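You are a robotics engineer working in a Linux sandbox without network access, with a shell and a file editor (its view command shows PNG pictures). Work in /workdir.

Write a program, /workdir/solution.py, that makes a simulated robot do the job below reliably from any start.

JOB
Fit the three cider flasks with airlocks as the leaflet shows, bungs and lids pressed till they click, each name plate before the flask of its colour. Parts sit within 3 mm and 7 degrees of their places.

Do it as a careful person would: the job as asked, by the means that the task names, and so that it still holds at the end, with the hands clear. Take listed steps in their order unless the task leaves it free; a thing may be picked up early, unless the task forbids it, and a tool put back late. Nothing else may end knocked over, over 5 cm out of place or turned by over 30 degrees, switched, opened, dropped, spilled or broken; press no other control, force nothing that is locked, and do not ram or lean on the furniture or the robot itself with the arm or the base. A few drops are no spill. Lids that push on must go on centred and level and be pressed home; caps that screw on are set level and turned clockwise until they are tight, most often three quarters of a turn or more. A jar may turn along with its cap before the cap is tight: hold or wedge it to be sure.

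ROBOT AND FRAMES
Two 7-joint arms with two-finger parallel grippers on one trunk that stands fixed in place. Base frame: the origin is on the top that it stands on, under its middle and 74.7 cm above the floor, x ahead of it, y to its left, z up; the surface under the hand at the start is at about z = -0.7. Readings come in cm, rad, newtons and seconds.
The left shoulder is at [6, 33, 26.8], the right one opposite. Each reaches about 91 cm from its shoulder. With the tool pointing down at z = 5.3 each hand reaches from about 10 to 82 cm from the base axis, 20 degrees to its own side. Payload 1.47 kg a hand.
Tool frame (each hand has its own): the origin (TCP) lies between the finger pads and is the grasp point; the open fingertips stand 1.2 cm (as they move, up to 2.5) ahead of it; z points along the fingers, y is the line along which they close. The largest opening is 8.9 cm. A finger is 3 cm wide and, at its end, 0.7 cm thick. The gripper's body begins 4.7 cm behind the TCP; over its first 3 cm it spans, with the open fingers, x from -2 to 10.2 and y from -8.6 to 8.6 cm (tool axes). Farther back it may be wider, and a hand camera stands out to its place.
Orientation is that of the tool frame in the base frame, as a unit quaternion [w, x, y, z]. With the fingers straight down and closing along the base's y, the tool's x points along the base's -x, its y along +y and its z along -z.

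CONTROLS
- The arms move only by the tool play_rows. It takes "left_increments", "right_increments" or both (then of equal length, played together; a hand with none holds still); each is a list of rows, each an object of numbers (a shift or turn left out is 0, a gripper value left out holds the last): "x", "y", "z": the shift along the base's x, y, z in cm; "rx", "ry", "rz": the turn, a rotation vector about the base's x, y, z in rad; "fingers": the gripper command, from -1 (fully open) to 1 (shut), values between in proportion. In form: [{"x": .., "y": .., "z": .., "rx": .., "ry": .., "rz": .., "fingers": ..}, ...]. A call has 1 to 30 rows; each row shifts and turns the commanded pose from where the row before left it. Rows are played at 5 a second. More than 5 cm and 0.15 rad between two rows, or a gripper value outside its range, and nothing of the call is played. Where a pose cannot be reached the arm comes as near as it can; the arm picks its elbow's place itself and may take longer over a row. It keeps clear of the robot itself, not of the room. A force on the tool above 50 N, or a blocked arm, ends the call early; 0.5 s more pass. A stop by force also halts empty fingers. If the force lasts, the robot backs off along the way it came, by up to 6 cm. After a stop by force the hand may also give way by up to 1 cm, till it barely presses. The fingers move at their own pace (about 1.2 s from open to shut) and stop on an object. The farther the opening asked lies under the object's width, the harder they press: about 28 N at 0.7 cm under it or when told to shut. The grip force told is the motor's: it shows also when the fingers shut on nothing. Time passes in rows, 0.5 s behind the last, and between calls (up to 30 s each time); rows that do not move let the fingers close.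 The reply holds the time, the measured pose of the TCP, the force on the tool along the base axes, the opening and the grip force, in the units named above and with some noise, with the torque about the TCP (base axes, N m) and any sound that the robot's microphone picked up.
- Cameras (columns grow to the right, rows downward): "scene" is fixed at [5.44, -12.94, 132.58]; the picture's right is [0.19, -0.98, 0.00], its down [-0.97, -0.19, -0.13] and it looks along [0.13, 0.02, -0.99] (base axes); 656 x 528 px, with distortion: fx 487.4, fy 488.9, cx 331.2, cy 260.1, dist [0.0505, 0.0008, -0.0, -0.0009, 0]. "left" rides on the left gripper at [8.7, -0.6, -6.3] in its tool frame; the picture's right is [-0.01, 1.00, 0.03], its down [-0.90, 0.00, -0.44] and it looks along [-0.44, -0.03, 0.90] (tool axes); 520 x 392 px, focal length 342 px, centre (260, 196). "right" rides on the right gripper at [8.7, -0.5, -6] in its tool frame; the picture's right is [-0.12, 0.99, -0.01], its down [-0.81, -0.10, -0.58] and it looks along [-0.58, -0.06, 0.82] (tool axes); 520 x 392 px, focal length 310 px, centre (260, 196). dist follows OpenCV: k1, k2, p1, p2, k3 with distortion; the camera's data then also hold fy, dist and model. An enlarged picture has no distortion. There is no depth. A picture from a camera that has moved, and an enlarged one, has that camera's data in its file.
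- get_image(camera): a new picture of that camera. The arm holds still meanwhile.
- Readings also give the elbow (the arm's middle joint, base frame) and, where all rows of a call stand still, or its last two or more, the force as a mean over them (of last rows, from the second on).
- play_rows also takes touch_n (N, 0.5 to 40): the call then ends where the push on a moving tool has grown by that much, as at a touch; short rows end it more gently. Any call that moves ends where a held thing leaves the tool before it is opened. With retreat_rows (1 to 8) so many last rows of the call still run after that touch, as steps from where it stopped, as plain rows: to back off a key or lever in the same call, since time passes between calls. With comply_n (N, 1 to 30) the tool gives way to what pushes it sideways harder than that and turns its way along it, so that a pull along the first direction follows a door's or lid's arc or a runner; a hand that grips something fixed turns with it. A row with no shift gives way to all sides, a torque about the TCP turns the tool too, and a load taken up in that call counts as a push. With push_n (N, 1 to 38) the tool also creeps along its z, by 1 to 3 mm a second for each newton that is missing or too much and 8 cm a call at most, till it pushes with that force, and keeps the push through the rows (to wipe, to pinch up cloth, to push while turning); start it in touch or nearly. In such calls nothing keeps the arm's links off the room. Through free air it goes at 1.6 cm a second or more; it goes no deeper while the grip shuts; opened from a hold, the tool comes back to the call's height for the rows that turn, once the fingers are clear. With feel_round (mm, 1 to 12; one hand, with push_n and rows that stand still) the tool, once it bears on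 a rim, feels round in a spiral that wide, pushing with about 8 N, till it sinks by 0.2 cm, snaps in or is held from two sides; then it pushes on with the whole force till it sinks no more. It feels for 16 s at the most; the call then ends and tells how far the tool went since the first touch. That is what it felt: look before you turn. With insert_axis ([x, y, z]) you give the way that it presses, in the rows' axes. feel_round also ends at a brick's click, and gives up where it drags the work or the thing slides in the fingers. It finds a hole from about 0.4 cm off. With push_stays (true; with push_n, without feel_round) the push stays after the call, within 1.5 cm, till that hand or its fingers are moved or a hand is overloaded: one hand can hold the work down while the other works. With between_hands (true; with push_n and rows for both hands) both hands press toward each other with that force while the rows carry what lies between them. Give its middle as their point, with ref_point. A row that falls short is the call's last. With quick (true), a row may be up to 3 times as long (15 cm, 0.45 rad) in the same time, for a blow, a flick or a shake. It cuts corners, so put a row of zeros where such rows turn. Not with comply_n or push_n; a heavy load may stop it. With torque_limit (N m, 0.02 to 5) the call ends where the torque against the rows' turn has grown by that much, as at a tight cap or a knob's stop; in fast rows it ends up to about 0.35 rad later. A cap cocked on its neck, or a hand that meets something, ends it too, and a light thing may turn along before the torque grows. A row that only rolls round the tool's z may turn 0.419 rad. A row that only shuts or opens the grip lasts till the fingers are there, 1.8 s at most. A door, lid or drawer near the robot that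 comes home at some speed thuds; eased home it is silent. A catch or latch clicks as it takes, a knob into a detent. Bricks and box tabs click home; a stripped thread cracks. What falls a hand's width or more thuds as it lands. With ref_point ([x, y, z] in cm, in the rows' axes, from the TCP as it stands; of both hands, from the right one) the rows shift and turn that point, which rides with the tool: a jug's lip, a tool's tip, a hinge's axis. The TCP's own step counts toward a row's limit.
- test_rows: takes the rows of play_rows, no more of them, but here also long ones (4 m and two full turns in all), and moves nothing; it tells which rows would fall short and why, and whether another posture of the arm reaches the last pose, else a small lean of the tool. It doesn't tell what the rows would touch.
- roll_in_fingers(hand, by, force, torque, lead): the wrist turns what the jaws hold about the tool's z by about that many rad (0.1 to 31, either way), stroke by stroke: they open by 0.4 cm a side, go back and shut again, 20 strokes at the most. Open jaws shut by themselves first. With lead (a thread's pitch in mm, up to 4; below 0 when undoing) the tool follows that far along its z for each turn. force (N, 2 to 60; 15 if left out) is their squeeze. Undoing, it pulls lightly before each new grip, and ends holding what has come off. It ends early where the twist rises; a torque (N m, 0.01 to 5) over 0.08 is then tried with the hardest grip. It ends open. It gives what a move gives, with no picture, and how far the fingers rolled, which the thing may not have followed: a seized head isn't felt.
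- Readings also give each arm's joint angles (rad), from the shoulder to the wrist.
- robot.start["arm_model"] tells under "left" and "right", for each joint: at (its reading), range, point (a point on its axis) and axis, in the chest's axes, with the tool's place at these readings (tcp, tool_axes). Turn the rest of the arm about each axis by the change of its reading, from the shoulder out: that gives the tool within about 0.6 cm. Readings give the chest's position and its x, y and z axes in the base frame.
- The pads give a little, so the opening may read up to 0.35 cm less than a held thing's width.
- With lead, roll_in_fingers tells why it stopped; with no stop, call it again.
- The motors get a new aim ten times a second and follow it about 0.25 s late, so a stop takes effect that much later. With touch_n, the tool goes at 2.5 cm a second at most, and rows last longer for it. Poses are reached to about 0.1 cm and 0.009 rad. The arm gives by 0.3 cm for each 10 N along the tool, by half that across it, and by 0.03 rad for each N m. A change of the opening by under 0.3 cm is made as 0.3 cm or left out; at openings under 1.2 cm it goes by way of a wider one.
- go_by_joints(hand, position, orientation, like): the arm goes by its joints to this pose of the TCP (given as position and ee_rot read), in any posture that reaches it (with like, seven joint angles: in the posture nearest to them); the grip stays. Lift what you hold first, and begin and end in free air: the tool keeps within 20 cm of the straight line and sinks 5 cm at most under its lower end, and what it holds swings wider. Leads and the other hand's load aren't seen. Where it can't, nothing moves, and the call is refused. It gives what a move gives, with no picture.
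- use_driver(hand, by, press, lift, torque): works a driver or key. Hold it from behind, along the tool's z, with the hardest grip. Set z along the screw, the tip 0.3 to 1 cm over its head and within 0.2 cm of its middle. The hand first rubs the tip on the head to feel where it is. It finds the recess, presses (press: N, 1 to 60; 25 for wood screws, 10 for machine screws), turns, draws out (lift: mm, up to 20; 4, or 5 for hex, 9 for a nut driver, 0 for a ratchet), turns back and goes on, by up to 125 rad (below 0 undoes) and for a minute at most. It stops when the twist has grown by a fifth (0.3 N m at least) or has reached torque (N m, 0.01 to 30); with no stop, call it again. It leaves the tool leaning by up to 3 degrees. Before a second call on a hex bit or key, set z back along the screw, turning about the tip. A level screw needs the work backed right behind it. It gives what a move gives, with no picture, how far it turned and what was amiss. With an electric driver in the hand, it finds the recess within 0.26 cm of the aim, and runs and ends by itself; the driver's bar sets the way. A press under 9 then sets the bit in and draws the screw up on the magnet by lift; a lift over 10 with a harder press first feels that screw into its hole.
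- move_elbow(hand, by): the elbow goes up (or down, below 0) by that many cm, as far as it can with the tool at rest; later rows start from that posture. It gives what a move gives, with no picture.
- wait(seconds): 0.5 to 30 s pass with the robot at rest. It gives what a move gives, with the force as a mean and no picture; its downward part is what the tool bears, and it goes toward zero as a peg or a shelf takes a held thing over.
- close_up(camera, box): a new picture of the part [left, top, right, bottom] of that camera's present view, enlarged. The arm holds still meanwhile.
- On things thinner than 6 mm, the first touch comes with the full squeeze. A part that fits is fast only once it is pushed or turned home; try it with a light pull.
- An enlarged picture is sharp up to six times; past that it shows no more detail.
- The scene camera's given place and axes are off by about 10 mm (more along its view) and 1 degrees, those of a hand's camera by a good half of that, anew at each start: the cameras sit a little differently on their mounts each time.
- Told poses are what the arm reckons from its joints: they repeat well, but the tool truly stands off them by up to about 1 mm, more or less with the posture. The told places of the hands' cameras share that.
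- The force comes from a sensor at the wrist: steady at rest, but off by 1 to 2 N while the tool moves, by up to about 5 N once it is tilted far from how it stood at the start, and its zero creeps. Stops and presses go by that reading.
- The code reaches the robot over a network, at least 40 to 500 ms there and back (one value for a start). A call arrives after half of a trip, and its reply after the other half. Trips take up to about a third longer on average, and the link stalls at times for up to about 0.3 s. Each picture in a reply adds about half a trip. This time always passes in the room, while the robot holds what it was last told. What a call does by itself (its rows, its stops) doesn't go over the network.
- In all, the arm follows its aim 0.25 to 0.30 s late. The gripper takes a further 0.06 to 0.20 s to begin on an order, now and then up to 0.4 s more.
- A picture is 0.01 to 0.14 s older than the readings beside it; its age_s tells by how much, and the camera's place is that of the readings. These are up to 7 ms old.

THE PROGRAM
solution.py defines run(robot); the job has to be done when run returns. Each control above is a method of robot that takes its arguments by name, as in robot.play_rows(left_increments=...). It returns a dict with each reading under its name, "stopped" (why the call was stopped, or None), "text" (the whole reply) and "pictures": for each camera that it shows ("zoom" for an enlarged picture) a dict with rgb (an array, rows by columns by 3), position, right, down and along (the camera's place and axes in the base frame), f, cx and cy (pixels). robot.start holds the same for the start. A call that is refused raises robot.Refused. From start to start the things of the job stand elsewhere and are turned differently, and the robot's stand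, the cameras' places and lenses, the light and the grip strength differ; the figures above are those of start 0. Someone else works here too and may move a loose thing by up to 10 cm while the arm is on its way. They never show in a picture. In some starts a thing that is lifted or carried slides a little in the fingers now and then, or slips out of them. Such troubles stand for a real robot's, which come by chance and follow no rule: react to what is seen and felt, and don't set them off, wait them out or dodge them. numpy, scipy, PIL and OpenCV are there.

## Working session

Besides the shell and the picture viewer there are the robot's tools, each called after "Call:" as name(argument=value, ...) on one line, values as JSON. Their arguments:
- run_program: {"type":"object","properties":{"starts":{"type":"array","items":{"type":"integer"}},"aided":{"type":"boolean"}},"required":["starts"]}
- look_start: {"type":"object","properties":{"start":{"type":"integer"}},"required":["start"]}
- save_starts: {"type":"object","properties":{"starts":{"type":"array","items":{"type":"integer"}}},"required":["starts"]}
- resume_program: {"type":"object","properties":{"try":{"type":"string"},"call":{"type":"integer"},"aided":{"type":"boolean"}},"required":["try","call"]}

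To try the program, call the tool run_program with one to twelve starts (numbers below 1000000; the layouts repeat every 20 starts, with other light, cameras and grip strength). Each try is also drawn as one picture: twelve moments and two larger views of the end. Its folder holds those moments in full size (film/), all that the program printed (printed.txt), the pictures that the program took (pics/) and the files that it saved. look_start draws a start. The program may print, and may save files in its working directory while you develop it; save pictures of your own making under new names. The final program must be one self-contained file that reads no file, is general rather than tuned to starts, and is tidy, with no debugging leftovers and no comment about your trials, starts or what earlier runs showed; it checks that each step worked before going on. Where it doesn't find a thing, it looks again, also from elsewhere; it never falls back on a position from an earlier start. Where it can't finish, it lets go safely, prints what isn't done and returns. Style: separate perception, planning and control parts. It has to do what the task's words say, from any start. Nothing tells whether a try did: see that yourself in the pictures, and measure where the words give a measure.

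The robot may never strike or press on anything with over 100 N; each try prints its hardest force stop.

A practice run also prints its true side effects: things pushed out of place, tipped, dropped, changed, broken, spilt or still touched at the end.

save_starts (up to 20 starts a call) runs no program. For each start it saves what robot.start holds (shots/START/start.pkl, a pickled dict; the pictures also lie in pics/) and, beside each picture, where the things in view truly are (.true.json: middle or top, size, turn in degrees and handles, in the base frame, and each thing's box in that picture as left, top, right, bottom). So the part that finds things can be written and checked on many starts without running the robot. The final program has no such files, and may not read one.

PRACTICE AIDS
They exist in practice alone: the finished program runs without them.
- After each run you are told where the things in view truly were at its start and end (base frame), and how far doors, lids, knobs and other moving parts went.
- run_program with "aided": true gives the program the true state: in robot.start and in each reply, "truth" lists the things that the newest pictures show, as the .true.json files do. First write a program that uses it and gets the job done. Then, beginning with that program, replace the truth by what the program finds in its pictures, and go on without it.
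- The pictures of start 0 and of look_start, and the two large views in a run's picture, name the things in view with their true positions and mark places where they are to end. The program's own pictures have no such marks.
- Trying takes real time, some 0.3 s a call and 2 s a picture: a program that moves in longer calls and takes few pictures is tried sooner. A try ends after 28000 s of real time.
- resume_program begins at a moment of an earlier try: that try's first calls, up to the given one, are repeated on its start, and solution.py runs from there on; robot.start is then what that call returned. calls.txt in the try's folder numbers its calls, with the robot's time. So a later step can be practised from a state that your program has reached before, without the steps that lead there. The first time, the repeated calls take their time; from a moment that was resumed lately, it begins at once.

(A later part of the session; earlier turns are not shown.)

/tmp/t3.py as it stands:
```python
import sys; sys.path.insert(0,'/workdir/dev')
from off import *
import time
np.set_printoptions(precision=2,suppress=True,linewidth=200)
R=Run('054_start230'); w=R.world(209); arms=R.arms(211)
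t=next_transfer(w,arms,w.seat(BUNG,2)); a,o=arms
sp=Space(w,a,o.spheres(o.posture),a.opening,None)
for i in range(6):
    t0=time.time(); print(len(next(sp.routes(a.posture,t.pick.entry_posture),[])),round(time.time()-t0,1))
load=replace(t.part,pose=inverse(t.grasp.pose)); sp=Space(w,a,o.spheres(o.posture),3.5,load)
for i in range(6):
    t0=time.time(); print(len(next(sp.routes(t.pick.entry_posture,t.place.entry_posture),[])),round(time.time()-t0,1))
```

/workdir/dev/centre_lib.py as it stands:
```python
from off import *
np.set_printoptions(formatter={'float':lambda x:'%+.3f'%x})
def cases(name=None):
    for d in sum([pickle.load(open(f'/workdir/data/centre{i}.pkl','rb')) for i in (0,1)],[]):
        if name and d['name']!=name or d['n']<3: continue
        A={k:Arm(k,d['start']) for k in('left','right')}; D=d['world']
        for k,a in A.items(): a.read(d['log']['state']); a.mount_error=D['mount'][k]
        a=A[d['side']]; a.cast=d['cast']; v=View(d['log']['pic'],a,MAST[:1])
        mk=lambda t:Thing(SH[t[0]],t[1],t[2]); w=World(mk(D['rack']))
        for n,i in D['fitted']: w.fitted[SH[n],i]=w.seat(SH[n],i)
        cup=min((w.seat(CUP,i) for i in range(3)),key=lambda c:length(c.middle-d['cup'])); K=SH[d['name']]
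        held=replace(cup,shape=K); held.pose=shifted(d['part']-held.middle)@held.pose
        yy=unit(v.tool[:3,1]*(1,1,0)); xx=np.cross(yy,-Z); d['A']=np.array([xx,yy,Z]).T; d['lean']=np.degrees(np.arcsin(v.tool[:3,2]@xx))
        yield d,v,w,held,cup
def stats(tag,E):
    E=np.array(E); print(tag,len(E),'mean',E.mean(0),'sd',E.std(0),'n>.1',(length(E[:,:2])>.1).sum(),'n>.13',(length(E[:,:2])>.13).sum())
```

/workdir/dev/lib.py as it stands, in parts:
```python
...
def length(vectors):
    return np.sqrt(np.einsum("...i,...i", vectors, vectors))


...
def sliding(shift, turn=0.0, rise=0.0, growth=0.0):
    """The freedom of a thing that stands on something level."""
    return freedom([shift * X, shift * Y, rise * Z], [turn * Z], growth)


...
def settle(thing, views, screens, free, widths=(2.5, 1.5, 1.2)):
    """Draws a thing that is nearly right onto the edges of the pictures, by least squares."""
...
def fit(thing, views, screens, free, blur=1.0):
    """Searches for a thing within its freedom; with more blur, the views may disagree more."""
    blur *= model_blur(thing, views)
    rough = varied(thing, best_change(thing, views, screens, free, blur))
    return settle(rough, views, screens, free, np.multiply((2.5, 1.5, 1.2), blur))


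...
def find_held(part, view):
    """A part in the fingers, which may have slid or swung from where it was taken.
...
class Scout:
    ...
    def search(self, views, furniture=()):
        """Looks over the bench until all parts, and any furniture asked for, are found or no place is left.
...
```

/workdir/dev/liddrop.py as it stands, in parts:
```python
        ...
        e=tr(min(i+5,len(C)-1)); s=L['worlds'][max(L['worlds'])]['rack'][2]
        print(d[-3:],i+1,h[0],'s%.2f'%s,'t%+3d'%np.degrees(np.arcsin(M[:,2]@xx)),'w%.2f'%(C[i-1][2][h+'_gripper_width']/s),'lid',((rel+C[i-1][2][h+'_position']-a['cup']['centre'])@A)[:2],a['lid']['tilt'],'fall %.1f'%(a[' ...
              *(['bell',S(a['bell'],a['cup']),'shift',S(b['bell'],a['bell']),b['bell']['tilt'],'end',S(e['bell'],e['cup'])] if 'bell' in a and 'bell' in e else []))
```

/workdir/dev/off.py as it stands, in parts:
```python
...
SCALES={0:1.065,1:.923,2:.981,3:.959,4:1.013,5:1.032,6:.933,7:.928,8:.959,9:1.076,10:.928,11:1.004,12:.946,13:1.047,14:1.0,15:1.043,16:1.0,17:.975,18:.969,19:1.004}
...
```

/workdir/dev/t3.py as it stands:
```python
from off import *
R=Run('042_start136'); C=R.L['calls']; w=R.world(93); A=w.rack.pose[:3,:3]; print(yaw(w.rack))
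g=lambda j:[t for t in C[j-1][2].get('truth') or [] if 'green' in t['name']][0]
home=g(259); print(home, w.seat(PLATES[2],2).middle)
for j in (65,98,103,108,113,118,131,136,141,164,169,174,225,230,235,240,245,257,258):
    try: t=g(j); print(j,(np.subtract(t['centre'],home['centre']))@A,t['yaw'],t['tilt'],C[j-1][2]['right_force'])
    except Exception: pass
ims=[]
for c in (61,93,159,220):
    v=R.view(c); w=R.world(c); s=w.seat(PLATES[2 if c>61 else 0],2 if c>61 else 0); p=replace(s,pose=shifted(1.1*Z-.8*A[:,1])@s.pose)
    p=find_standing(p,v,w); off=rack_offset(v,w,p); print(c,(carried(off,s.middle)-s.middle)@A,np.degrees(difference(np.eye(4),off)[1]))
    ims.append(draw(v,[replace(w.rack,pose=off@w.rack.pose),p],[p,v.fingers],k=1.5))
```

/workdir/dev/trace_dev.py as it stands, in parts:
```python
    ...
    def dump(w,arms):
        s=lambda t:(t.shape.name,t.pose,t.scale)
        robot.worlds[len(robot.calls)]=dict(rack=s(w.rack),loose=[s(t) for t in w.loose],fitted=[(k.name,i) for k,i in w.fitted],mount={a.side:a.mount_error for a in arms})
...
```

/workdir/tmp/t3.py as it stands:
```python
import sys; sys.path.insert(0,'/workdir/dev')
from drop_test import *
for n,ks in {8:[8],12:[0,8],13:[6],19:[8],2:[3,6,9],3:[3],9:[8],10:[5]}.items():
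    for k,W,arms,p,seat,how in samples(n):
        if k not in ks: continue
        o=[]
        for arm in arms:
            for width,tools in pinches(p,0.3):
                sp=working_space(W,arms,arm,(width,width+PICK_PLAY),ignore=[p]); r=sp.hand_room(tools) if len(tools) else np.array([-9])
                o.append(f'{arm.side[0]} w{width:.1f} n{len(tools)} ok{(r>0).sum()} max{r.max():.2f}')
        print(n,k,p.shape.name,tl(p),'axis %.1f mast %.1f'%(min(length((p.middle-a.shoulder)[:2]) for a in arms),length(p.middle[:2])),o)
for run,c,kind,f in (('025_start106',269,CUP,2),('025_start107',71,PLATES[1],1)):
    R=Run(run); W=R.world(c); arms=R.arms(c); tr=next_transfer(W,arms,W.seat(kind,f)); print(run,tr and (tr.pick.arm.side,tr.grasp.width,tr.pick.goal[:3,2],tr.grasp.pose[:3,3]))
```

View /workdir/tmp/a.jpg

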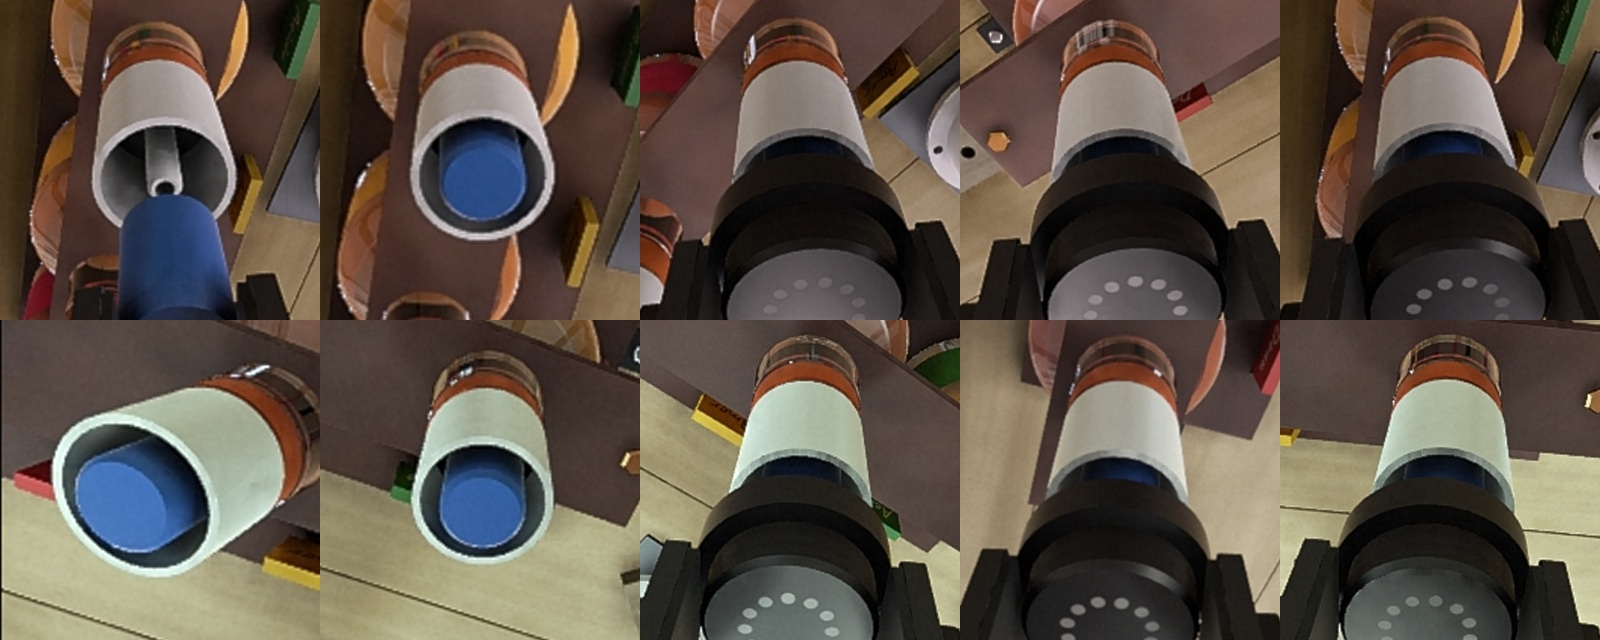

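```bash
cd /workdir/dev; cp ../tmp/p1.txt ../data/lids1.txt; cp ../tmp/p2.txt ../data/lids2.txt; cat > t2.py <<'E'
import re,numpy as np
R=[]
for l in open('../data/lids1.txt').readlines()+open('../data/lids2.txt').readlines():
    v=[np.array(x.split(),float) for x in re.findall(r'\[(.*?)\]',l)]
    if len(v)==4: R.append((float(re.search(r' w(\S+)',l)[1]),float(re.search(r' s(\d\S+)',l)[1]),abs(int(re.search(r' t *([+-]\d+)',l)[1])),int(re.search(r'(\d+) fall',l)[1]),float(re.search(r'fall (\S+)',l)[1]),*[np.hypot(*x) for x in v],np.hypot(*(v[3]-v[1]-v[2]))))
R=np.array(R)
for name,j,edges in (('w',0,[3,4,4.1,4.2,4.3,4.4,5]),('s',1,[.9,.945,.975,1.01,1.1]),('lean',2,[0,1,30]),('tilt',3,[0,1,9]),('off',5,[0,.04,.06,.08,.1,.13,1])):
  for a,b in zip(edges,edges[1:]):
    r=R[(R[:,j]>=a)&(R[:,j]<b)]; print(name,a,len(r),'fall %.2f'%r[:,4].mean(),'rms lid,before,shift,end,press',np.sqrt((r[:,5:]**2).mean(0)).round(2),'shift>.2',(r[:,7]>.2).sum(),'end>.28',(r[:,8]>.28).sum())
E
python t2.py
```

```text
w 3 15 fall 0.61 rms lid,before,shift,end,press [0.07 0.12 0.15 0.17 0.08] shift>.2 3 end>.28 3
w 4 20 fall 0.66 rms lid,before,shift,end,press [0.08 0.09 0.07 0.12 0.1 ] shift>.2 0 end>.28 1
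w 4.1 37 fall 0.65 rms lid,before,shift,end,press [0.08 0.11 0.06 0.13 0.09] shift>.2 1 end>.28 1
w 4.2 42 fall 0.65 rms lid,before,shift,end,press [0.07 0.09 0.09 0.15 0.09] shift>.2 4 end>.28 3
w 4.3 30 fall 0.63 rms lid,before,shift,end,press [0.1  0.09 0.1  0.14 0.09] shift>.2 3 end>.28 1
w 4.4 56 fall 0.64 rms lid,before,shift,end,press [0.08 0.1  0.08 0.13 0.09] shift>.2 2 end>.28 2
s 0.9 57 fall 0.66 rms lid,before,shift,end,press [0.09 0.1  0.11 0.14 0.09] shift>.2 6 end>.28 3
s 0.945 47 fall 0.61 rms lid,before,shift,end,press [0.06 0.09 0.1  0.15 0.08] shift>.2 4 end>.28 4
s 0.975 25 fall 0.67 rms lid,before,shift,end,press [0.07 0.11 0.09 0.15 0.08] shift>.2 2 end>.28 3
s 1.01 71 fall 0.64 rms lid,before,shift,end,press [0.08 0.1  0.06 0.13 0.1 ] shift>.2 1 end>.28 1
lean 0 156 fall 0.63 rms lid,before,shift,end,press [0.08 0.1  0.08 0.14 0.09] shift>.2 9 end>.28 7
lean 1 43 fall 0.68 rms lid,before,shift,end,press [0.07 0.1  0.1  0.15 0.09] shift>.2 4 end>.28 4
tilt 0 170 fall 0.64 rms lid,before,shift,end,press [0.08 0.1  0.09 0.14 0.09] shift>.2 11 end>.28 9
tilt 1 30 fall 0.64 rms lid,before,shift,end,press [0.08 0.1  0.1  0.14 0.1 ] shift>.2 2 end>.28 2
off 0 67 fall 0.64 rms lid,before,shift,end,press [0.02 0.09 0.06 0.11 0.09] shift>.2 1 end>.28 1
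off 0.04 23 fall 0.64 rms lid,before,shift,end,press [0.05 0.1  0.09 0.14 0.08] shift>.2 2 end>.28 2
off 0.06 25 fall 0.62 rms lid,before,shift,end,press [0.07 0.09 0.1  0.13 0.11] shift>.2 2 end>.28 1
off 0.08 48 fall 0.61 rms lid,before,shift,end,press [0.09 0.1  0.07 0.14 0.1 ] shift>.2 2 end>.28 3
off 0.1 19 fall 0.69 rms lid,before,shift,end,press [0.11 0.11 0.05 0.16 0.1 ] shift>.2 0 end>.28 1
off 0.13 18 fall 0.74 rms lid,before,shift,end,press [0.16 0.12 0.17 0.2  0.07] shift>.2 6 end>.28 3
```

```bash
cd /workdir/dev; sed "s/'fall %.1f'%/'yaws %d %d %d %d'%(a['lid']['yaw'],a['cup']['yaw'],np.degrees(np.arctan2(yy[1],yy[0])),b['lid']['yaw']),'fall %.1f'%/" liddrop.py > t3.py; (python t3.py 039 041 042 043 044 045 046 051 > ../data/lids1.txt & python t3.py 054 061 062 > ../data/lids2.txt; wait); cat > t2.py <<'E'
import re,numpy as np
R=[]
for l in open('../data/lids1.txt').readlines()+open('../data/lids2.txt').readlines():
    v=[np.array(x.split(),float) for x in re.findall(r'\[(.*?)\]',l)]
    if len(v)==4: R.append((float(re.search(r' w(\S+)',l)[1]),*map(float,re.search(r'yaws (\S+) (\S+) (\S+) (\S+)',l).groups()),*[np.hypot(*x) for x in v]))
w,lid,cup,tool,lid2,off,bef,sh,end=np.array(R).T
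for name,y,a in (('w',w,lid-tool),('shift rel',sh,lid-cup),('shift tool',sh,lid-tool)):
    print(name,[(N,round(abs(np.mean((y-y.mean())*np.exp(1j*N*np.radians(a))))/y.std(),2).item()) for N in range(2,33,1) if abs(np.mean((y-y.mean())*np.exp(1j*N*np.radians(a))))/y.std()>.11])
print(np.unique(np.abs((lid2-lid+180)%360-180),return_counts=True))
E
python t2.py
```

```text
w [(6, 0.15), (10, 0.12), (11, 0.11), (12, 0.46), (21, 0.12), (24, 0.22), (26, 0.12)]
shift rel [(15, 0.11), (21, 0.16), (24, 0.11)]
shift tool [(8, 0.12), (26, 0.11)]
(array([0., 1., 2., 3., 4.]), array([81, 96, 20,  2,  1]))
```

```bash
cd /workdir/dev; cat > t1.py <<'E'
from centre_lib import *
name=sys.argv[1]; E={}; info=[]
for d,v,w,held,cup in cases(name):
    h=find_held(held,v); eh=h.middle-held.middle
    for tag,free in (('A',sliding(.2)),('r.05',sliding(.2,rise=.05)),('r.1',sliding(.2,rise=.1)),('r.4',sliding(.3,rise=.4))):
        c=fit(cup,[v],[h],sliding(.2)); 
        if tag!='A': c=settle(c,[v],[h],free,(2.5,1.5,1.2,1.0))
        E.setdefault(tag,[]).append((eh-(c.middle-d['cup']))@d['A'])
    info.append((d['run'],w.rack.scale/SCALES[int(d['run'].lstrip('t'))%20]))
for tag,e in E.items(): e=np.array(e); stats(tag,e); stats('   debiased',e-e.mean(0))
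pickle.dump((E,info),open(f'../tmp/c_{name}.pkl','wb'))
for i in np.argsort(-length(np.array(E['A'])[:,:2]))[:14]: print(info[i][0],'%.3f'%info[i][1],*[E[t][i] for t in ('A','r.1','r.4')])
E
export OMP_NUM_THREADS=1; (timeout 560 python t1.py lid > ../tmp/p1.txt &  timeout 560 python t1.py bell > ../tmp/p2.txt; wait); cat ../tmp/p1.txt ../tmp/p2.txt
```

```text
A 155 mean [-0.014 +0.005 -0.068] sd [+0.051 +0.044 +0.091] n>.1 17 n>.13 5
   debiased 155 mean [-0.000 -0.000 +0.000] sd [+0.051 +0.044 +0.091] n>.1 17 n>.13 3
r.05 155 mean [-0.023 +0.005 -0.088] sd [+0.049 +0.044 +0.070] n>.1 21 n>.13 3
   debiased 155 mean [-0.000 +0.000 -0.000] sd [+0.049 +0.044 +0.070] n>.1 15 n>.13 3
r.1 155 mean [-0.030 +0.004 -0.108] sd [+0.053 +0.044 +0.071] n>.1 25 n>.13 12
   debiased 155 mean [+0.000 -0.000 -0.000] sd [+0.053 +0.044 +0.071] n>.1 21 n>.13 5
r.4 155 mean [-0.036 +0.004 -0.127] sd [+0.058 +0.044 +0.089] n>.1 29 n>.13 15
   debiased 155 mean [+0.000 +0.000 +0.000] sd [+0.058 +0.044 +0.089] n>.1 25 n>.13 7
210 1.002 [-0.219 -0.021 -0.051] [-0.183 -0.019 +0.023] [-0.176 -0.019 +0.038]
261 0.991 [-0.136 -0.078 -0.366] [-0.072 -0.074 -0.229] [-0.056 -0.073 -0.194]
215 1.004 [-0.097 +0.097 -0.086] [-0.110 +0.097 -0.163] [-0.151 +0.099 -0.373]
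244 0.997 [-0.109 +0.075 -0.118] [-0.076 +0.074 -0.062] [-0.074 +0.074 -0.059]
261 0.991 [-0.130 -0.001 -0.269] [-0.057 +0.003 -0.113] [-0.039 +0.004 -0.076]
126 1.001 [-0.066 +0.111 -0.070] [-0.054 +0.111 -0.045] [-0.052 +0.111 -0.042]
132 0.999 [+0.121 +0.036 +0.089] [+0.114 +0.035 +0.076] [+0.108 +0.036 +0.063]
246 1.003 [-0.027 +0.117 +0.127] [-0.120 +0.112 -0.095] [-0.138 +0.111 -0.137]
202 0.993 [-0.116 +0.024 -0.244] [-0.068 +0.024 -0.141] [-0.064 +0.024 -0.132]
215 1.004 [-0.093 +0.072 -0.043] [-0.104 +0.072 -0.102] [-0.135 +0.074 -0.258]
219 1.003 [+0.018 +0.113 +0.039] [-0.010 +0.108 -0.072] [-0.026 +0.106 -0.137]
261 0.991 [-0.096 -0.059 -0.343] [-0.025 -0.055 -0.186] [-0.004 -0.054 -0.140]
227 1.001 [-0.101 +0.045 -0.056] [-0.129 +0.047 -0.117] [-0.133 +0.047 -0.126]
121 1.001 [-0.105 -0.006 -0.198] [-0.078 -0.007 -0.140] [-0.073 -0.008 -0.132]
A 158 mean [-0.023 -0.002 -0.070] sd [+0.065 +0.051 +0.091] n>.1 42 n>.13 16
   debiased 158 mean [-0.000 +0.000 +0.000] sd [+0.065 +0.051 +0.091] n>.1 36 n>.13 11
r.05 158 mean [-0.040 -0.002 -0.108] sd [+0.065 +0.051 +0.069] n>.1 46 n>.13 23
   debiased 158 mean [+0.000 +0.000 -0.000] sd [+0.065 +0.051 +0.069] n>.1 38 n>.13 11
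r.1 158 mean [-0.046 -0.002 -0.125] sd [+0.068 +0.051 +0.068] n>.1 50 n>.13 25
   debiased 158 mean [+0.000 -0.000 +0.000] sd [+0.068 +0.051 +0.068] n>.1 38 n>.13 14
r.4 158 mean [-0.048 -0.002 -0.130] sd [+0.068 +0.051 +0.069] n>.1 51 n>.13 27
   debiased 158 mean [+0.000 -0.000 +0.000] sd [+0.068 +0.051 +0.069] n>.1 40 n>.13 14
247 1.004 [+0.235 +0.120 +0.348] [+0.205 +0.111 +0.208] [+0.191 +0.107 +0.142]
251 0.997 [+0.212 -0.020 -0.119] [+0.212 -0.015 -0.206] [+0.213 -0.006 -0.309]
248 0.999 [-0.074 +0.175 -0.199] [-0.074 +0.175 -0.199] [-0.074 +0.175 -0.199]
241 0.997 [-0.163 -0.088 -0.214] [-0.128 -0.090 -0.140] [-0.126 -0.090 -0.137]
261 0.991 [-0.139 -0.103 -0.316] [-0.093 -0.101 -0.220] [-0.089 -0.101 -0.214]
136 0.997 [-0.125 +0.113 -0.188] [-0.096 +0.111 -0.130] [-0.095 +0.111 -0.128]
129 1.001 [-0.149 +0.034 -0.214] [-0.220 +0.039 -0.390] [-0.231 +0.039 -0.422]
249 0.999 [-0.135 -0.060 -0.117] [-0.139 -0.060 -0.129] [-0.140 -0.060 -0.130]
260 1.001 [+0.147 -0.002 +0.087] [+0.119 -0.002 +0.020] [+0.117 -0.002 +0.015]
242 0.998 [-0.147 -0.000 -0.141] [-0.178 -0.002 -0.194] [-0.178 -0.002 -0.194]
240 1.000 [-0.144 +0.019 -0.001] [-0.166 +0.020 -0.066] [-0.167 +0.020 -0.068]
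250 0.999 [-0.063 -0.131 -0.059] [-0.096 -0.130 -0.179] [-0.102 -0.130 -0.198]
229 0.997 [-0.072 +0.119 -0.135] [-0.095 +0.120 -0.187] [-0.096 +0.120 -0.189]
241 0.997 [-0.137 +0.003 -0.225] [-0.119 +0.003 -0.187] [-0.117 +0.003 -0.184]
```

```bash
cd /workdir; ls; wc -l src/*; grep -n "let_go" src/*.py
```

```text
data
dev
pics
runs
shots
solution.py
src
start0
tmp
    98 src/00_head.py
   305 src/10_models.py
   206 src/15_robot.py
   274 src/20_perception.py
   194 src/25_finding.py
   287 src/27_parts.py
   116 src/28_near.py
   503 src/30_planning.py
   642 src/40_control.py
  2625 total
src/10_models.py:258:    let_go: float = 0.0  # how far above its place the fingers leave it
src/10_models.py:293:            squeeze=0.7, press=0, tilts=(90, 180), let_go=0.7)
src/10_models.py:300:           squeeze=1.5, press=40, tilts=(107, 180), clicks=True, let_go=0.6)
src/30_planning.py:335:        cost = (0.5 + 3 * kind.let_go) * lean + 1.2 * lean ** 2 + low_camera + grip.cost + (reach < max(reaches))
src/30_planning.py:439:        transfer = self.transfer(shifted(seat.shape.let_go * Z) @ spun(seat))
src/30_planning.py:444:        poses = shifted(seat.shape.let_go * Z) @ spun(seat)
src/40_control.py:429:        self.let_go()
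src/40_control.py:435:    def let_go(self):
src/40_control.py:448:        self.let_go()
src/40_control.py:470:        if kind.let_go:
src/40_control.py:507:            self.let_go()
src/40_control.py:541:        if not (self.kind.let_go or has_clicked()):
src/40_control.py:543:        self.let_go()
```

```bash
cd /workdir; cat src/00_head.py src/10_models.py; grep -n "def rack_offset" -A45 src/28_near.py; grep -n "def sliding" -A15 src/*.py
```

```text
"""Fits three cider flasks with their name plates and airlocks.

The file has five parts: geometry, models of the things and of the robot, perception,
planning and control. Lengths are in cm, angles in rad, forces in N, and poses are
4 x 4 matrices in the base frame unless said otherwise.
"""
import itertools
from contextlib import suppress
from dataclasses import dataclass, field, replace
from functools import cache, cached_property

import cv2
import numpy as np
from scipy.spatial.transform import Rotation

# ======================================================================================
# Geometry
# ======================================================================================

X, Y, Z = np.eye(3)
inverse = np.linalg.inv


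def length(vectors):
    return np.sqrt(np.einsum("...i,...i", vectors, vectors))


def unit(vectors):
    return vectors / np.maximum(length(vectors), 1e-9)[..., None]


def wrapped(angles):
    return (angles + np.pi) % (2 * np.pi) - np.pi


def full_circle(count):
    return np.arange(count) * 2 * np.pi / count


def level_direction(angles):
    return np.stack([np.cos(angles), np.sin(angles), np.zeros_like(angles)], axis=-1)


def shifted(offset):
    """The translation by an offset, or by each of many."""
    offset = np.asarray(offset, float)
    pose = np.tile(np.eye(4), offset.shape[:-1] + (1, 1))
    pose[..., :3, 3] = offset
    return pose


def turned(axis, angle=1.0):
    """The rotation about an axis by an angle, or by each of many."""
    vector = np.asarray(axis, float) * np.asarray(angle, float)[..., None]
    pose = np.tile(np.eye(4), vector.shape[:-1] + (1, 1))
    if vector.size:
        matrices = Rotation.from_rotvec(vector.reshape(-1, 3)).as_matrix()
        pose[..., :3, :3] = matrices.reshape(vector.shape + (3,))
    return pose


def from_axes(axes, position):
    """The pose whose x, y and z axes are given."""
    return shifted(position) @ turned(Rotation.from_matrix(np.transpose(axes)).as_rotvec())


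def carried(pose, points):
    """Points given in the frame of a pose, or of each of many, seen from outside it."""
    points = np.asarray(points, float)
    offset = pose[..., :3, 3] if points.ndim == 1 else pose[..., None, :3, 3]
    return points @ np.swapaxes(pose[..., :3, :3], -1, -2) + offset


def difference(start, goal):
    """The shift and the rotation vector that lead from one pose to another."""
    turn = Rotation.from_matrix(goal[:3, :3] @ start[:3, :3].T).as_rotvec()
    return goal[:3, 3] - start[:3, 3], turn


def nudged(pose, shift, turn):
    """A pose shifted, and turned about its own origin."""
    origin = pose[:3, 3]
    return shifted(origin + shift) @ turned(turn) @ shifted(-origin) @ pose


def at_level(pose, level):
    """A pose raised or lowered to a height."""
    return shifted((level - pose[2, 3]) * Z) @ pose


def straight_line(start, goal, stride, swing=0.1):
    """Evenly spaced poses from just after start up to goal."""
    shift, turn = difference(start, goal)
    count = int(np.ceil(max(length(shift) / stride, length(turn) / swing, 1e-6)))
    shares = np.arange(1, count + 1)[:, None] / count
    return list(nudged(start, shares * shift, shares * turn))


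# ======================================================================================
# Models: the things of the job, at their nominal size
# ======================================================================================


def line(start, end, spacing=1.0):
    """Samples of a straight edge, each a point and a tangent."""
    start, end = np.asarray(start, float), np.asarray(end, float)
    count = int(np.clip(round(length(end - start) / spacing), 1, 24))
    points = start + (np.arange(count)[:, None] + 0.5) / count * (end - start)
    return np.hstack([points, np.tile(unit(end - start), (count, 1))])


def circle(diameter, z, x=0.0, y=0.0, spacing=0.4):
    angles = full_circle(int(np.clip(round(np.pi * diameter / spacing), 8, 36)))
    points = level_direction(angles) * diameter / 2 + (x, y, z)
    return np.hstack([points, level_direction(angles + np.pi / 2)])


def rectangle(xs, ys, z, spacing=1.0):
    corners = [(xs[i], ys[j], z) for i, j in ((0, 0), (1, 0), (1, 1), (0, 1), (0, 0))]
    return np.vstack([line(a, b, spacing) for a, b in zip(corners, corners[1:])])


def carried_edges(pose, edges):
    return np.hstack([carried(pose, edges[:, :3]), edges[:, 3:] @ pose[:3, :3].T])


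def covered_aside(body, eye, edges, gaps):
    """For each gap and edge, whether the eye sees the body at that distance on both sides of the edge."""
    rays = edges[:, :3] - eye
    aside = np.multiply.outer(np.outer(gaps, (-1, 1)), unit(np.cross(edges[:, 3:], rays)))
    probes = eye + 5 * (rays + aside).reshape(-1, 3)
    return body.hides(eye, probes, 0.0).reshape(len(gaps), 2, -1).all(axis=1)


@dataclass(eq=False)
class Solid:
    """A box, or a drum along its own z; its outline is sampled if it has a spacing."""

    frame: np.ndarray
    half: np.ndarray
    is_round: bool
    spacing: float

    @cached_property
    def inward(self):
        return inverse(self.frame)

    @cached_property
    def corners(self):
        if self.is_round:
            ring = level_direction(full_circle(16))
            signs = np.vstack([ring - Z, ring + Z])
        else:
            signs = np.array(list(itertools.product((-1, 1), repeat=3)))
        return carried(self.frame, signs * self.half)

    @cached_property
    def core(self):
        """Points all through a box, or along the axis of a drum."""
        grid = np.mgrid[-1:1:5j, -1:1:5j, -1:1:5j].reshape(3, -1).T * (Z if self.is_round else 1)
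        return carried(self.frame, np.unique(grid, axis=0) * self.half)

    @cached_property
    def creases(self):
        x, y, z = self.half
        if self.is_round:
            return [circle(2 * x, level, spacing=self.spacing) for level in (-z, z)]
        faces = [rectangle((-x, x), (-y, y), level, self.spacing) for level in (-z, z)]
        return faces + [line((a, b, -z), (a, b, z), self.spacing) for a in (-x, x) for b in (-y, y)]

    def outline(self, eye):
        """The creases, and for a drum the two flanks, that bound the solid as an eye sees it."""
        edges = list(self.creases)
        if self.is_round:
            x, y, _ = carried(self.inward, eye)
            radius, _, z = self.half
            aside = np.arccos(radius / max(np.hypot(x, y), radius))
            for foot in radius * level_direction(np.arctan2(y, x) + np.array([-aside, aside])):
                edges.append(line(foot - z * Z, foot + z * Z, self.spacing))
        edges = carried_edges(self.frame, np.vstack(edges))
        return edges[~covered_aside(self, eye, edges, [0.005])[0]]

    def distance(self, points):
        local = carried(self.inward, points)
        beyond = np.abs(local) - self.half
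        if self.is_round:
            beyond = beyond[:, 1:]
            beyond[:, 0] = length(local[:, :2]) - self.half[0]
        return length(np.maximum(beyond, 0)) + np.minimum(beyond.max(axis=1), 0)

    def hides(self, eye, points, grown):
        """Whether the solid, grown by a margin, lies between an eye and each point."""
        eye = carried(self.inward, eye)
        rays = carried(self.inward, points) - eye + 1e-9
        half = self.half + grown
        first, second = (-half - eye) / rays, (half - eye) / rays
        enter, leave = np.minimum(first, second), np.maximum(first, second)
        if self.is_round:
            square = length(rays[:, :2]) ** 2
            nearest = -(rays[:, :2] @ eye[:2]) / square
            chord = nearest ** 2 - (eye[:2] @ eye[:2] - half[0] ** 2) / square
            chord = np.sign(chord) * np.sqrt(np.abs(chord))
            enter[:, 0], leave[:, 0] = nearest - chord, nearest + chord
        return np.maximum(enter.max(axis=1), 0) < np.minimum(leave.min(axis=1), 1)


def box(xs, ys, zs, spacing=0.0, frame=np.eye(4)):
    limits = np.array([xs, ys, zs], float)
    return Solid(frame @ shifted(limits.mean(axis=1)), np.ptp(limits, axis=1) / 2, False, spacing)


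def drum(diameter, zs, x=0.0, y=0.0, spacing=0.0):
    half = np.array([diameter, diameter, zs[1] - zs[0]]) / 2
    return Solid(shifted((x, y, np.mean(zs))), half, True, spacing)


def around(middle, size):
    return middle - size / 2, middle + size / 2


@dataclass(eq=False)
class Shape:
    """A union of solids with marks, which are further edges on its surface."""

    name: str
    solids: list
    marks: list = field(default_factory=list)

    @cached_property
    def corners(self):
        return np.vstack([solid.corners for solid in self.solids])

    @cached_property
    def middle(self):
        return (self.corners.min(axis=0) + self.corners.max(axis=0)) / 2

    @cached_property
    def radius(self):
        return length(self.corners - self.middle).max()

    def carried(self, frame):
        """The shape moved, or stretched, by a matrix."""
        return Shape(self.name, [replace(solid, frame=frame @ solid.frame) for solid in self.solids],
                     [carried_edges(frame, mark) for mark in self.marks])

    def hides(self, eye, points, grown):
        return np.any([solid.hides(eye, points, grown) for solid in self.solids], axis=0)

    def edges(self, eye, gap):
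        """The outlines and marks that an eye sees, but for those that run less than a gap inside the silhouette."""
        edges = np.vstack([solid.outline(eye) for solid in self.solids if solid.spacing] + self.marks)
        edges = edges[~self.hides(eye, edges[:, :3], -0.01)]
        inside, well_inside = covered_aside(self, eye, edges, [0.005, gap])
        return edges[~inside | well_inside]


@dataclass(eq=False)
class Thing:
    """A shape at a pose and a size."""

    shape: Shape
    pose: np.ndarray
    scale: float = 1.0

    @property
    def middle(self):
        return self.to_world(self.shape.middle)

    @property
    def radius(self):
        return self.shape.radius * self.scale

    @property
    def corners(self):
        return self.to_world(self.shape.corners)

    def to_world(self, points):
        return carried(self.pose, np.multiply(points, self.scale))

    def to_local(self, points):
        return (points - self.pose[:3, 3]) @ self.pose[:3, :3] / self.scale

    def distance(self, points):
        local = self.to_local(points)
        return self.scale * np.min([solid.distance(local) for solid in self.shape.solids], axis=0)

    def hides(self, eye, points, grown=0.0):
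        return self.shape.hides(self.to_local(eye), self.to_local(points), grown)

    def edges(self, eye, gap=0.3):
        edges = self.shape.edges(self.to_local(eye), gap)
        return self.to_world(edges[:, :3]), edges[:, 3:] @ self.pose[:3, :3].T


# The rack's origin is on the table under its middle; y points to its back.
FLASK_XS = (-12.5, 0.0, 12.5)
FLASK_Y = 2.85
FLASK_WIDTH = 10.2
SLOT_Y = -6.98
BOARD_TOP = 1.6
YOKE_TOP = 15.1
NECK_TOP = 17.7
LABEL_HEIGHT = 5.0

RACK = Shape(
    "rack",
    [box(around(0, 40.0), around(0, 17.5), (0, BOARD_TOP), 1.2),
     box(around(0, 40.0), around(FLASK_Y, 6.0), (14.25, YOKE_TOP), 1.0)]
    + [drum(1.3, (BOARD_TOP, 15.6), x, FLASK_Y) for x in (-19.0, 19.0)]
    + [drum(width, zs, x, FLASK_Y) for x in FLASK_XS for width, zs in (
        (FLASK_WIDTH, (BOARD_TOP, 10.0)), (9.2, (10.0, 11.5)), (7.2, (11.5, 13.0)), (4.3, (13.0, NECK_TOP)))]
    + [box(around(x, 2.3), around(y, 2.3), (0, 0.3)) for x in (-21.15, 21.15) for y in (-2.75, 4.15)],
    [rectangle(around(x, 4.9), around(SLOT_Y, 0.9), BOARD_TOP, 0.4) for x in FLASK_XS]
    + [circle(4.3, NECK_TOP, x, FLASK_Y, 1.0) for x in FLASK_XS])

BLOCK_SLOTS = (-7.8, 0.0, 7.8)
BLOCK_FLOOR = 0.6
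BLOCK = Shape("slotted block", [box(around(0, 21.88), around(0, 5.2), (0, 1.62), 1.0)])
REST = Shape("airlock rest", [box(around(0, 18.87), around(0, 5.63), (0, 2.8), 1.0)],
             [circle(1.2, 2.8, x) for x in (-6.6, 0.0, 6.6)])
LEAFLET = Shape("leaflet", [box(around(0, 43.0), (0, 0.2), (0, 31.1), 2.0, turned(X, -0.507)),
                            box(around(0, 40.0), (8.0, 19.7), (0, 13.0)),
                            box(around(0, 40.0), (14.0, 17.0), (0, 24.0))])

# The rack is screwed to a bench that stands against a wall; both have their origin under the rack's middle.
BENCH = Shape("bench", [box(around(0, 140.0), (-38.2, 49.8), (-0.1, 0), 3.0)])
WALL = Shape("wall", [box(around(0, 600), (48.8, 150), (-100, 200))])


@dataclass
class Grip:
    """A place where the fingers can hold a part."""

    width: float
    low: float  # how near to the part's foot the fingers reach
    cost: float = 0.0
    spin: float = 0.0  # from the part's y to the line along which they close
    aside: float = 0.0  # how far they stop short of its middle
    most_lean: float = np.pi  # of the tool against the part's axis


@dataclass(eq=False, kw_only=True)
class Kind(Shape):
    """A kind of part. Its origin is in the middle of its foot."""

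    tint: tuple  # redness, yellowness and brightness against the table, as logarithms of ratios
    tint_spread: tuple
    seat: tuple  # y and z of its place in the rack
    depth: float  # how far it goes into, or over, what takes it
    grips: list
    squeeze: float  # how far the fingers are told to close beyond its width
    press: float  # the force with which it is pressed home
    tilts: tuple  # at which it can lie once it has fallen over, in degrees; it is laid down at the first
    is_round: bool = True
    clicks: bool = False
    let_go: float = 0.0  # how far above its place the fingers leave it

    @cached_property
    def height(self):
        """The height of its broad part."""
        return self.corners[length(self.corners[:, :2]) > 1, 2].max()


PLATES = [Kind(f"{colour} name plate",
               [box(around(0, 4.81), around(0, 0.83), (0.27, 4.6), 0.3),
                box(around(0, 4.47), around(0, 0.5), (0, 0.27), 0.3)],
               [line((-2.4, y, 4.6), (2.4, y, 4.6), 0.3) for y in around(0, 0.83)],
               tint=tint, tint_spread=(0.19, 0.2, 0.6), seat=(SLOT_Y, 0.5), depth=1.1,
               grips=[Grip(0.8, 2.4), Grip(0.8, 2.4, 0.15, aside=1.4), Grip(4.81, 2.9, 0.2, spin=np.pi / 2)],
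               squeeze=1.2, press=8, tilts=(90,), is_round=False)
          for colour, tint in (("red", (0.95, 0.15, -0.3)), ("yellow", (0.18, 0.95, 0.0)),
                               ("green", (-0.38, 0.48, -0.3)))]
NAME_HEIGHT = 2.85  # a plate bears its name on both faces
BUNG = Kind("bung",
            [drum(4.1, (1.46, 2.9), spacing=0.35), drum(3.82, (2.9, 3.03), spacing=0.35),
             drum(2.93, (0.55, 1.46), spacing=0.35), drum(2.7, (0, 0.55), spacing=0.35)],
            [circle(1.42, 3.03), circle(1.42, 0.0), circle(3.82, 3.03, spacing=0.7)],
            tint=(0.73, 0.5, -0.2), tint_spread=(0.17, 0.2, 0.6),
            seat=(FLASK_Y, 16.26), depth=1.45, grips=[Grip(4.05, 1.85)],
            squeeze=1.5, press=40, tilts=(90, 65, 180), clicks=True)
CUP = Kind("cup",
           [drum(4.2, (2.86, 7.42), spacing=0.35), drum(0.92, (0, 2.86), spacing=0.35), drum(1.0, (7.42, 7.84))],
           [circle(3.69, 7.42), circle(0.67, 7.84)],
           tint=(0.0, 0.045, -0.3), tint_spread=(0.05, 0.065, 1.1),
           seat=(FLASK_Y, 16.66), depth=2.6, grips=[Grip(4.15, 4.3), Grip(4.15, 5.8, 0.6)],
           squeeze=0.8, press=12, tilts=(90, 164))
BELL = Kind("bell", [drum(2.485, (0, 3.39), spacing=0.25), drum(2.18, (3.39, 3.6))],
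            [circle(1.9, 0.0), circle(2.18, 3.6, spacing=0.2)],
            tint=(-0.38, -0.43, -0.3), tint_spread=(0.17, 0.2, 0.6),
            seat=(FLASK_Y, 21.16), depth=3.3, grips=[Grip(2.47, 2.5), Grip(2.47, 3.15, 0.25, most_lean=0.0)],
            squeeze=0.7, press=0, tilts=(90, 180), let_go=0.7)
# A lid is let go before it bears on the cup: a held one jolts the cup, and the bell in it then slides aside.
LID = Kind("lid",
           [drum(4.84, (0, 1.24), spacing=0.4), drum(3.97, (1.24, 2.34), spacing=0.4), drum(3.67, (2.34, 2.49))],
           [circle(4.4, 0.0), circle(3.67, 2.49)],
           tint=(0.07, 0.06, -1.1), tint_spread=(0.09, 0.11, 0.4),
           seat=(FLASK_Y, 23.28), depth=0.8, grips=[Grip(4.3, 1.4), Grip(4.9, 0.3, 0.5)],
           squeeze=1.5, press=40, tilts=(107, 180), clicks=True, let_go=0.6)
AIRLOCK = [BUNG, CUP, BELL, LID]
KINDS = PLATES + AIRLOCK
FURNITURE = [LEAFLET, BLOCK, REST]


103:def rack_offset(view, world, part):
104-    """The motion that takes the rack from where it is thought to be to where a view shows it behind a part.
105-
106-    For a bell or a lid, only its cup counts. Down at the plates, too little is in view to tell the height.
107-    """
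108-    if part.shape in (BELL, LID):
109-        cups = [world.seat(CUP, flask) for flask in range(len(FLASK_XS))]
110-        landmark, free = min(cups, key=lambda cup: length(cup.middle - part.middle)), sliding(0.2)
111-    else:
112-        landmark = assembly(world)
113-        free = freedom(0.2 * np.eye(3), 0.004 * np.eye(3)) if part.shape in AIRLOCK else sliding(0.15, 0.004)
114-    return fit(landmark, [view], [part, *world.fixtures], free).pose @ inverse(landmark.pose)
115-
116-
src/20_perception.py:119:def sliding(shift, turn=0.0, rise=0.0, growth=0.0):
src/20_perception.py-120-    """The freedom of a thing that stands on something level."""
src/20_perception.py-121-    return freedom([shift * X, shift * Y, rise * Z], [turn * Z], growth)
src/20_perception.py-122-
src/20_perception.py-123-
src/20_perception.py-124-def varied(thing, change):
src/20_perception.py-125-    middle = thing.middle
src/20_perception.py-126-    pose = shifted(middle + change[:3]) @ turned(change[3:6]) @ shifted(-middle) @ thing.pose
src/20_perception.py-127-    return replace(thing, pose=pose, scale=thing.scale * np.exp(change[6]))
src/20_perception.py-128-
src/20_perception.py-129-
src/20_perception.py-130-class Trace:
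src/20_perception.py-131-    """The edges of a thing that a view shows, and the picture's edges across each of them."""
src/20_perception.py-132-
src/20_perception.py-133-    def __init__(self, thing, view, screens, reach):
src/20_perception.py-134-        points, tangents = thing.edges(view.eye, 4 / view.zoom(thing))
```

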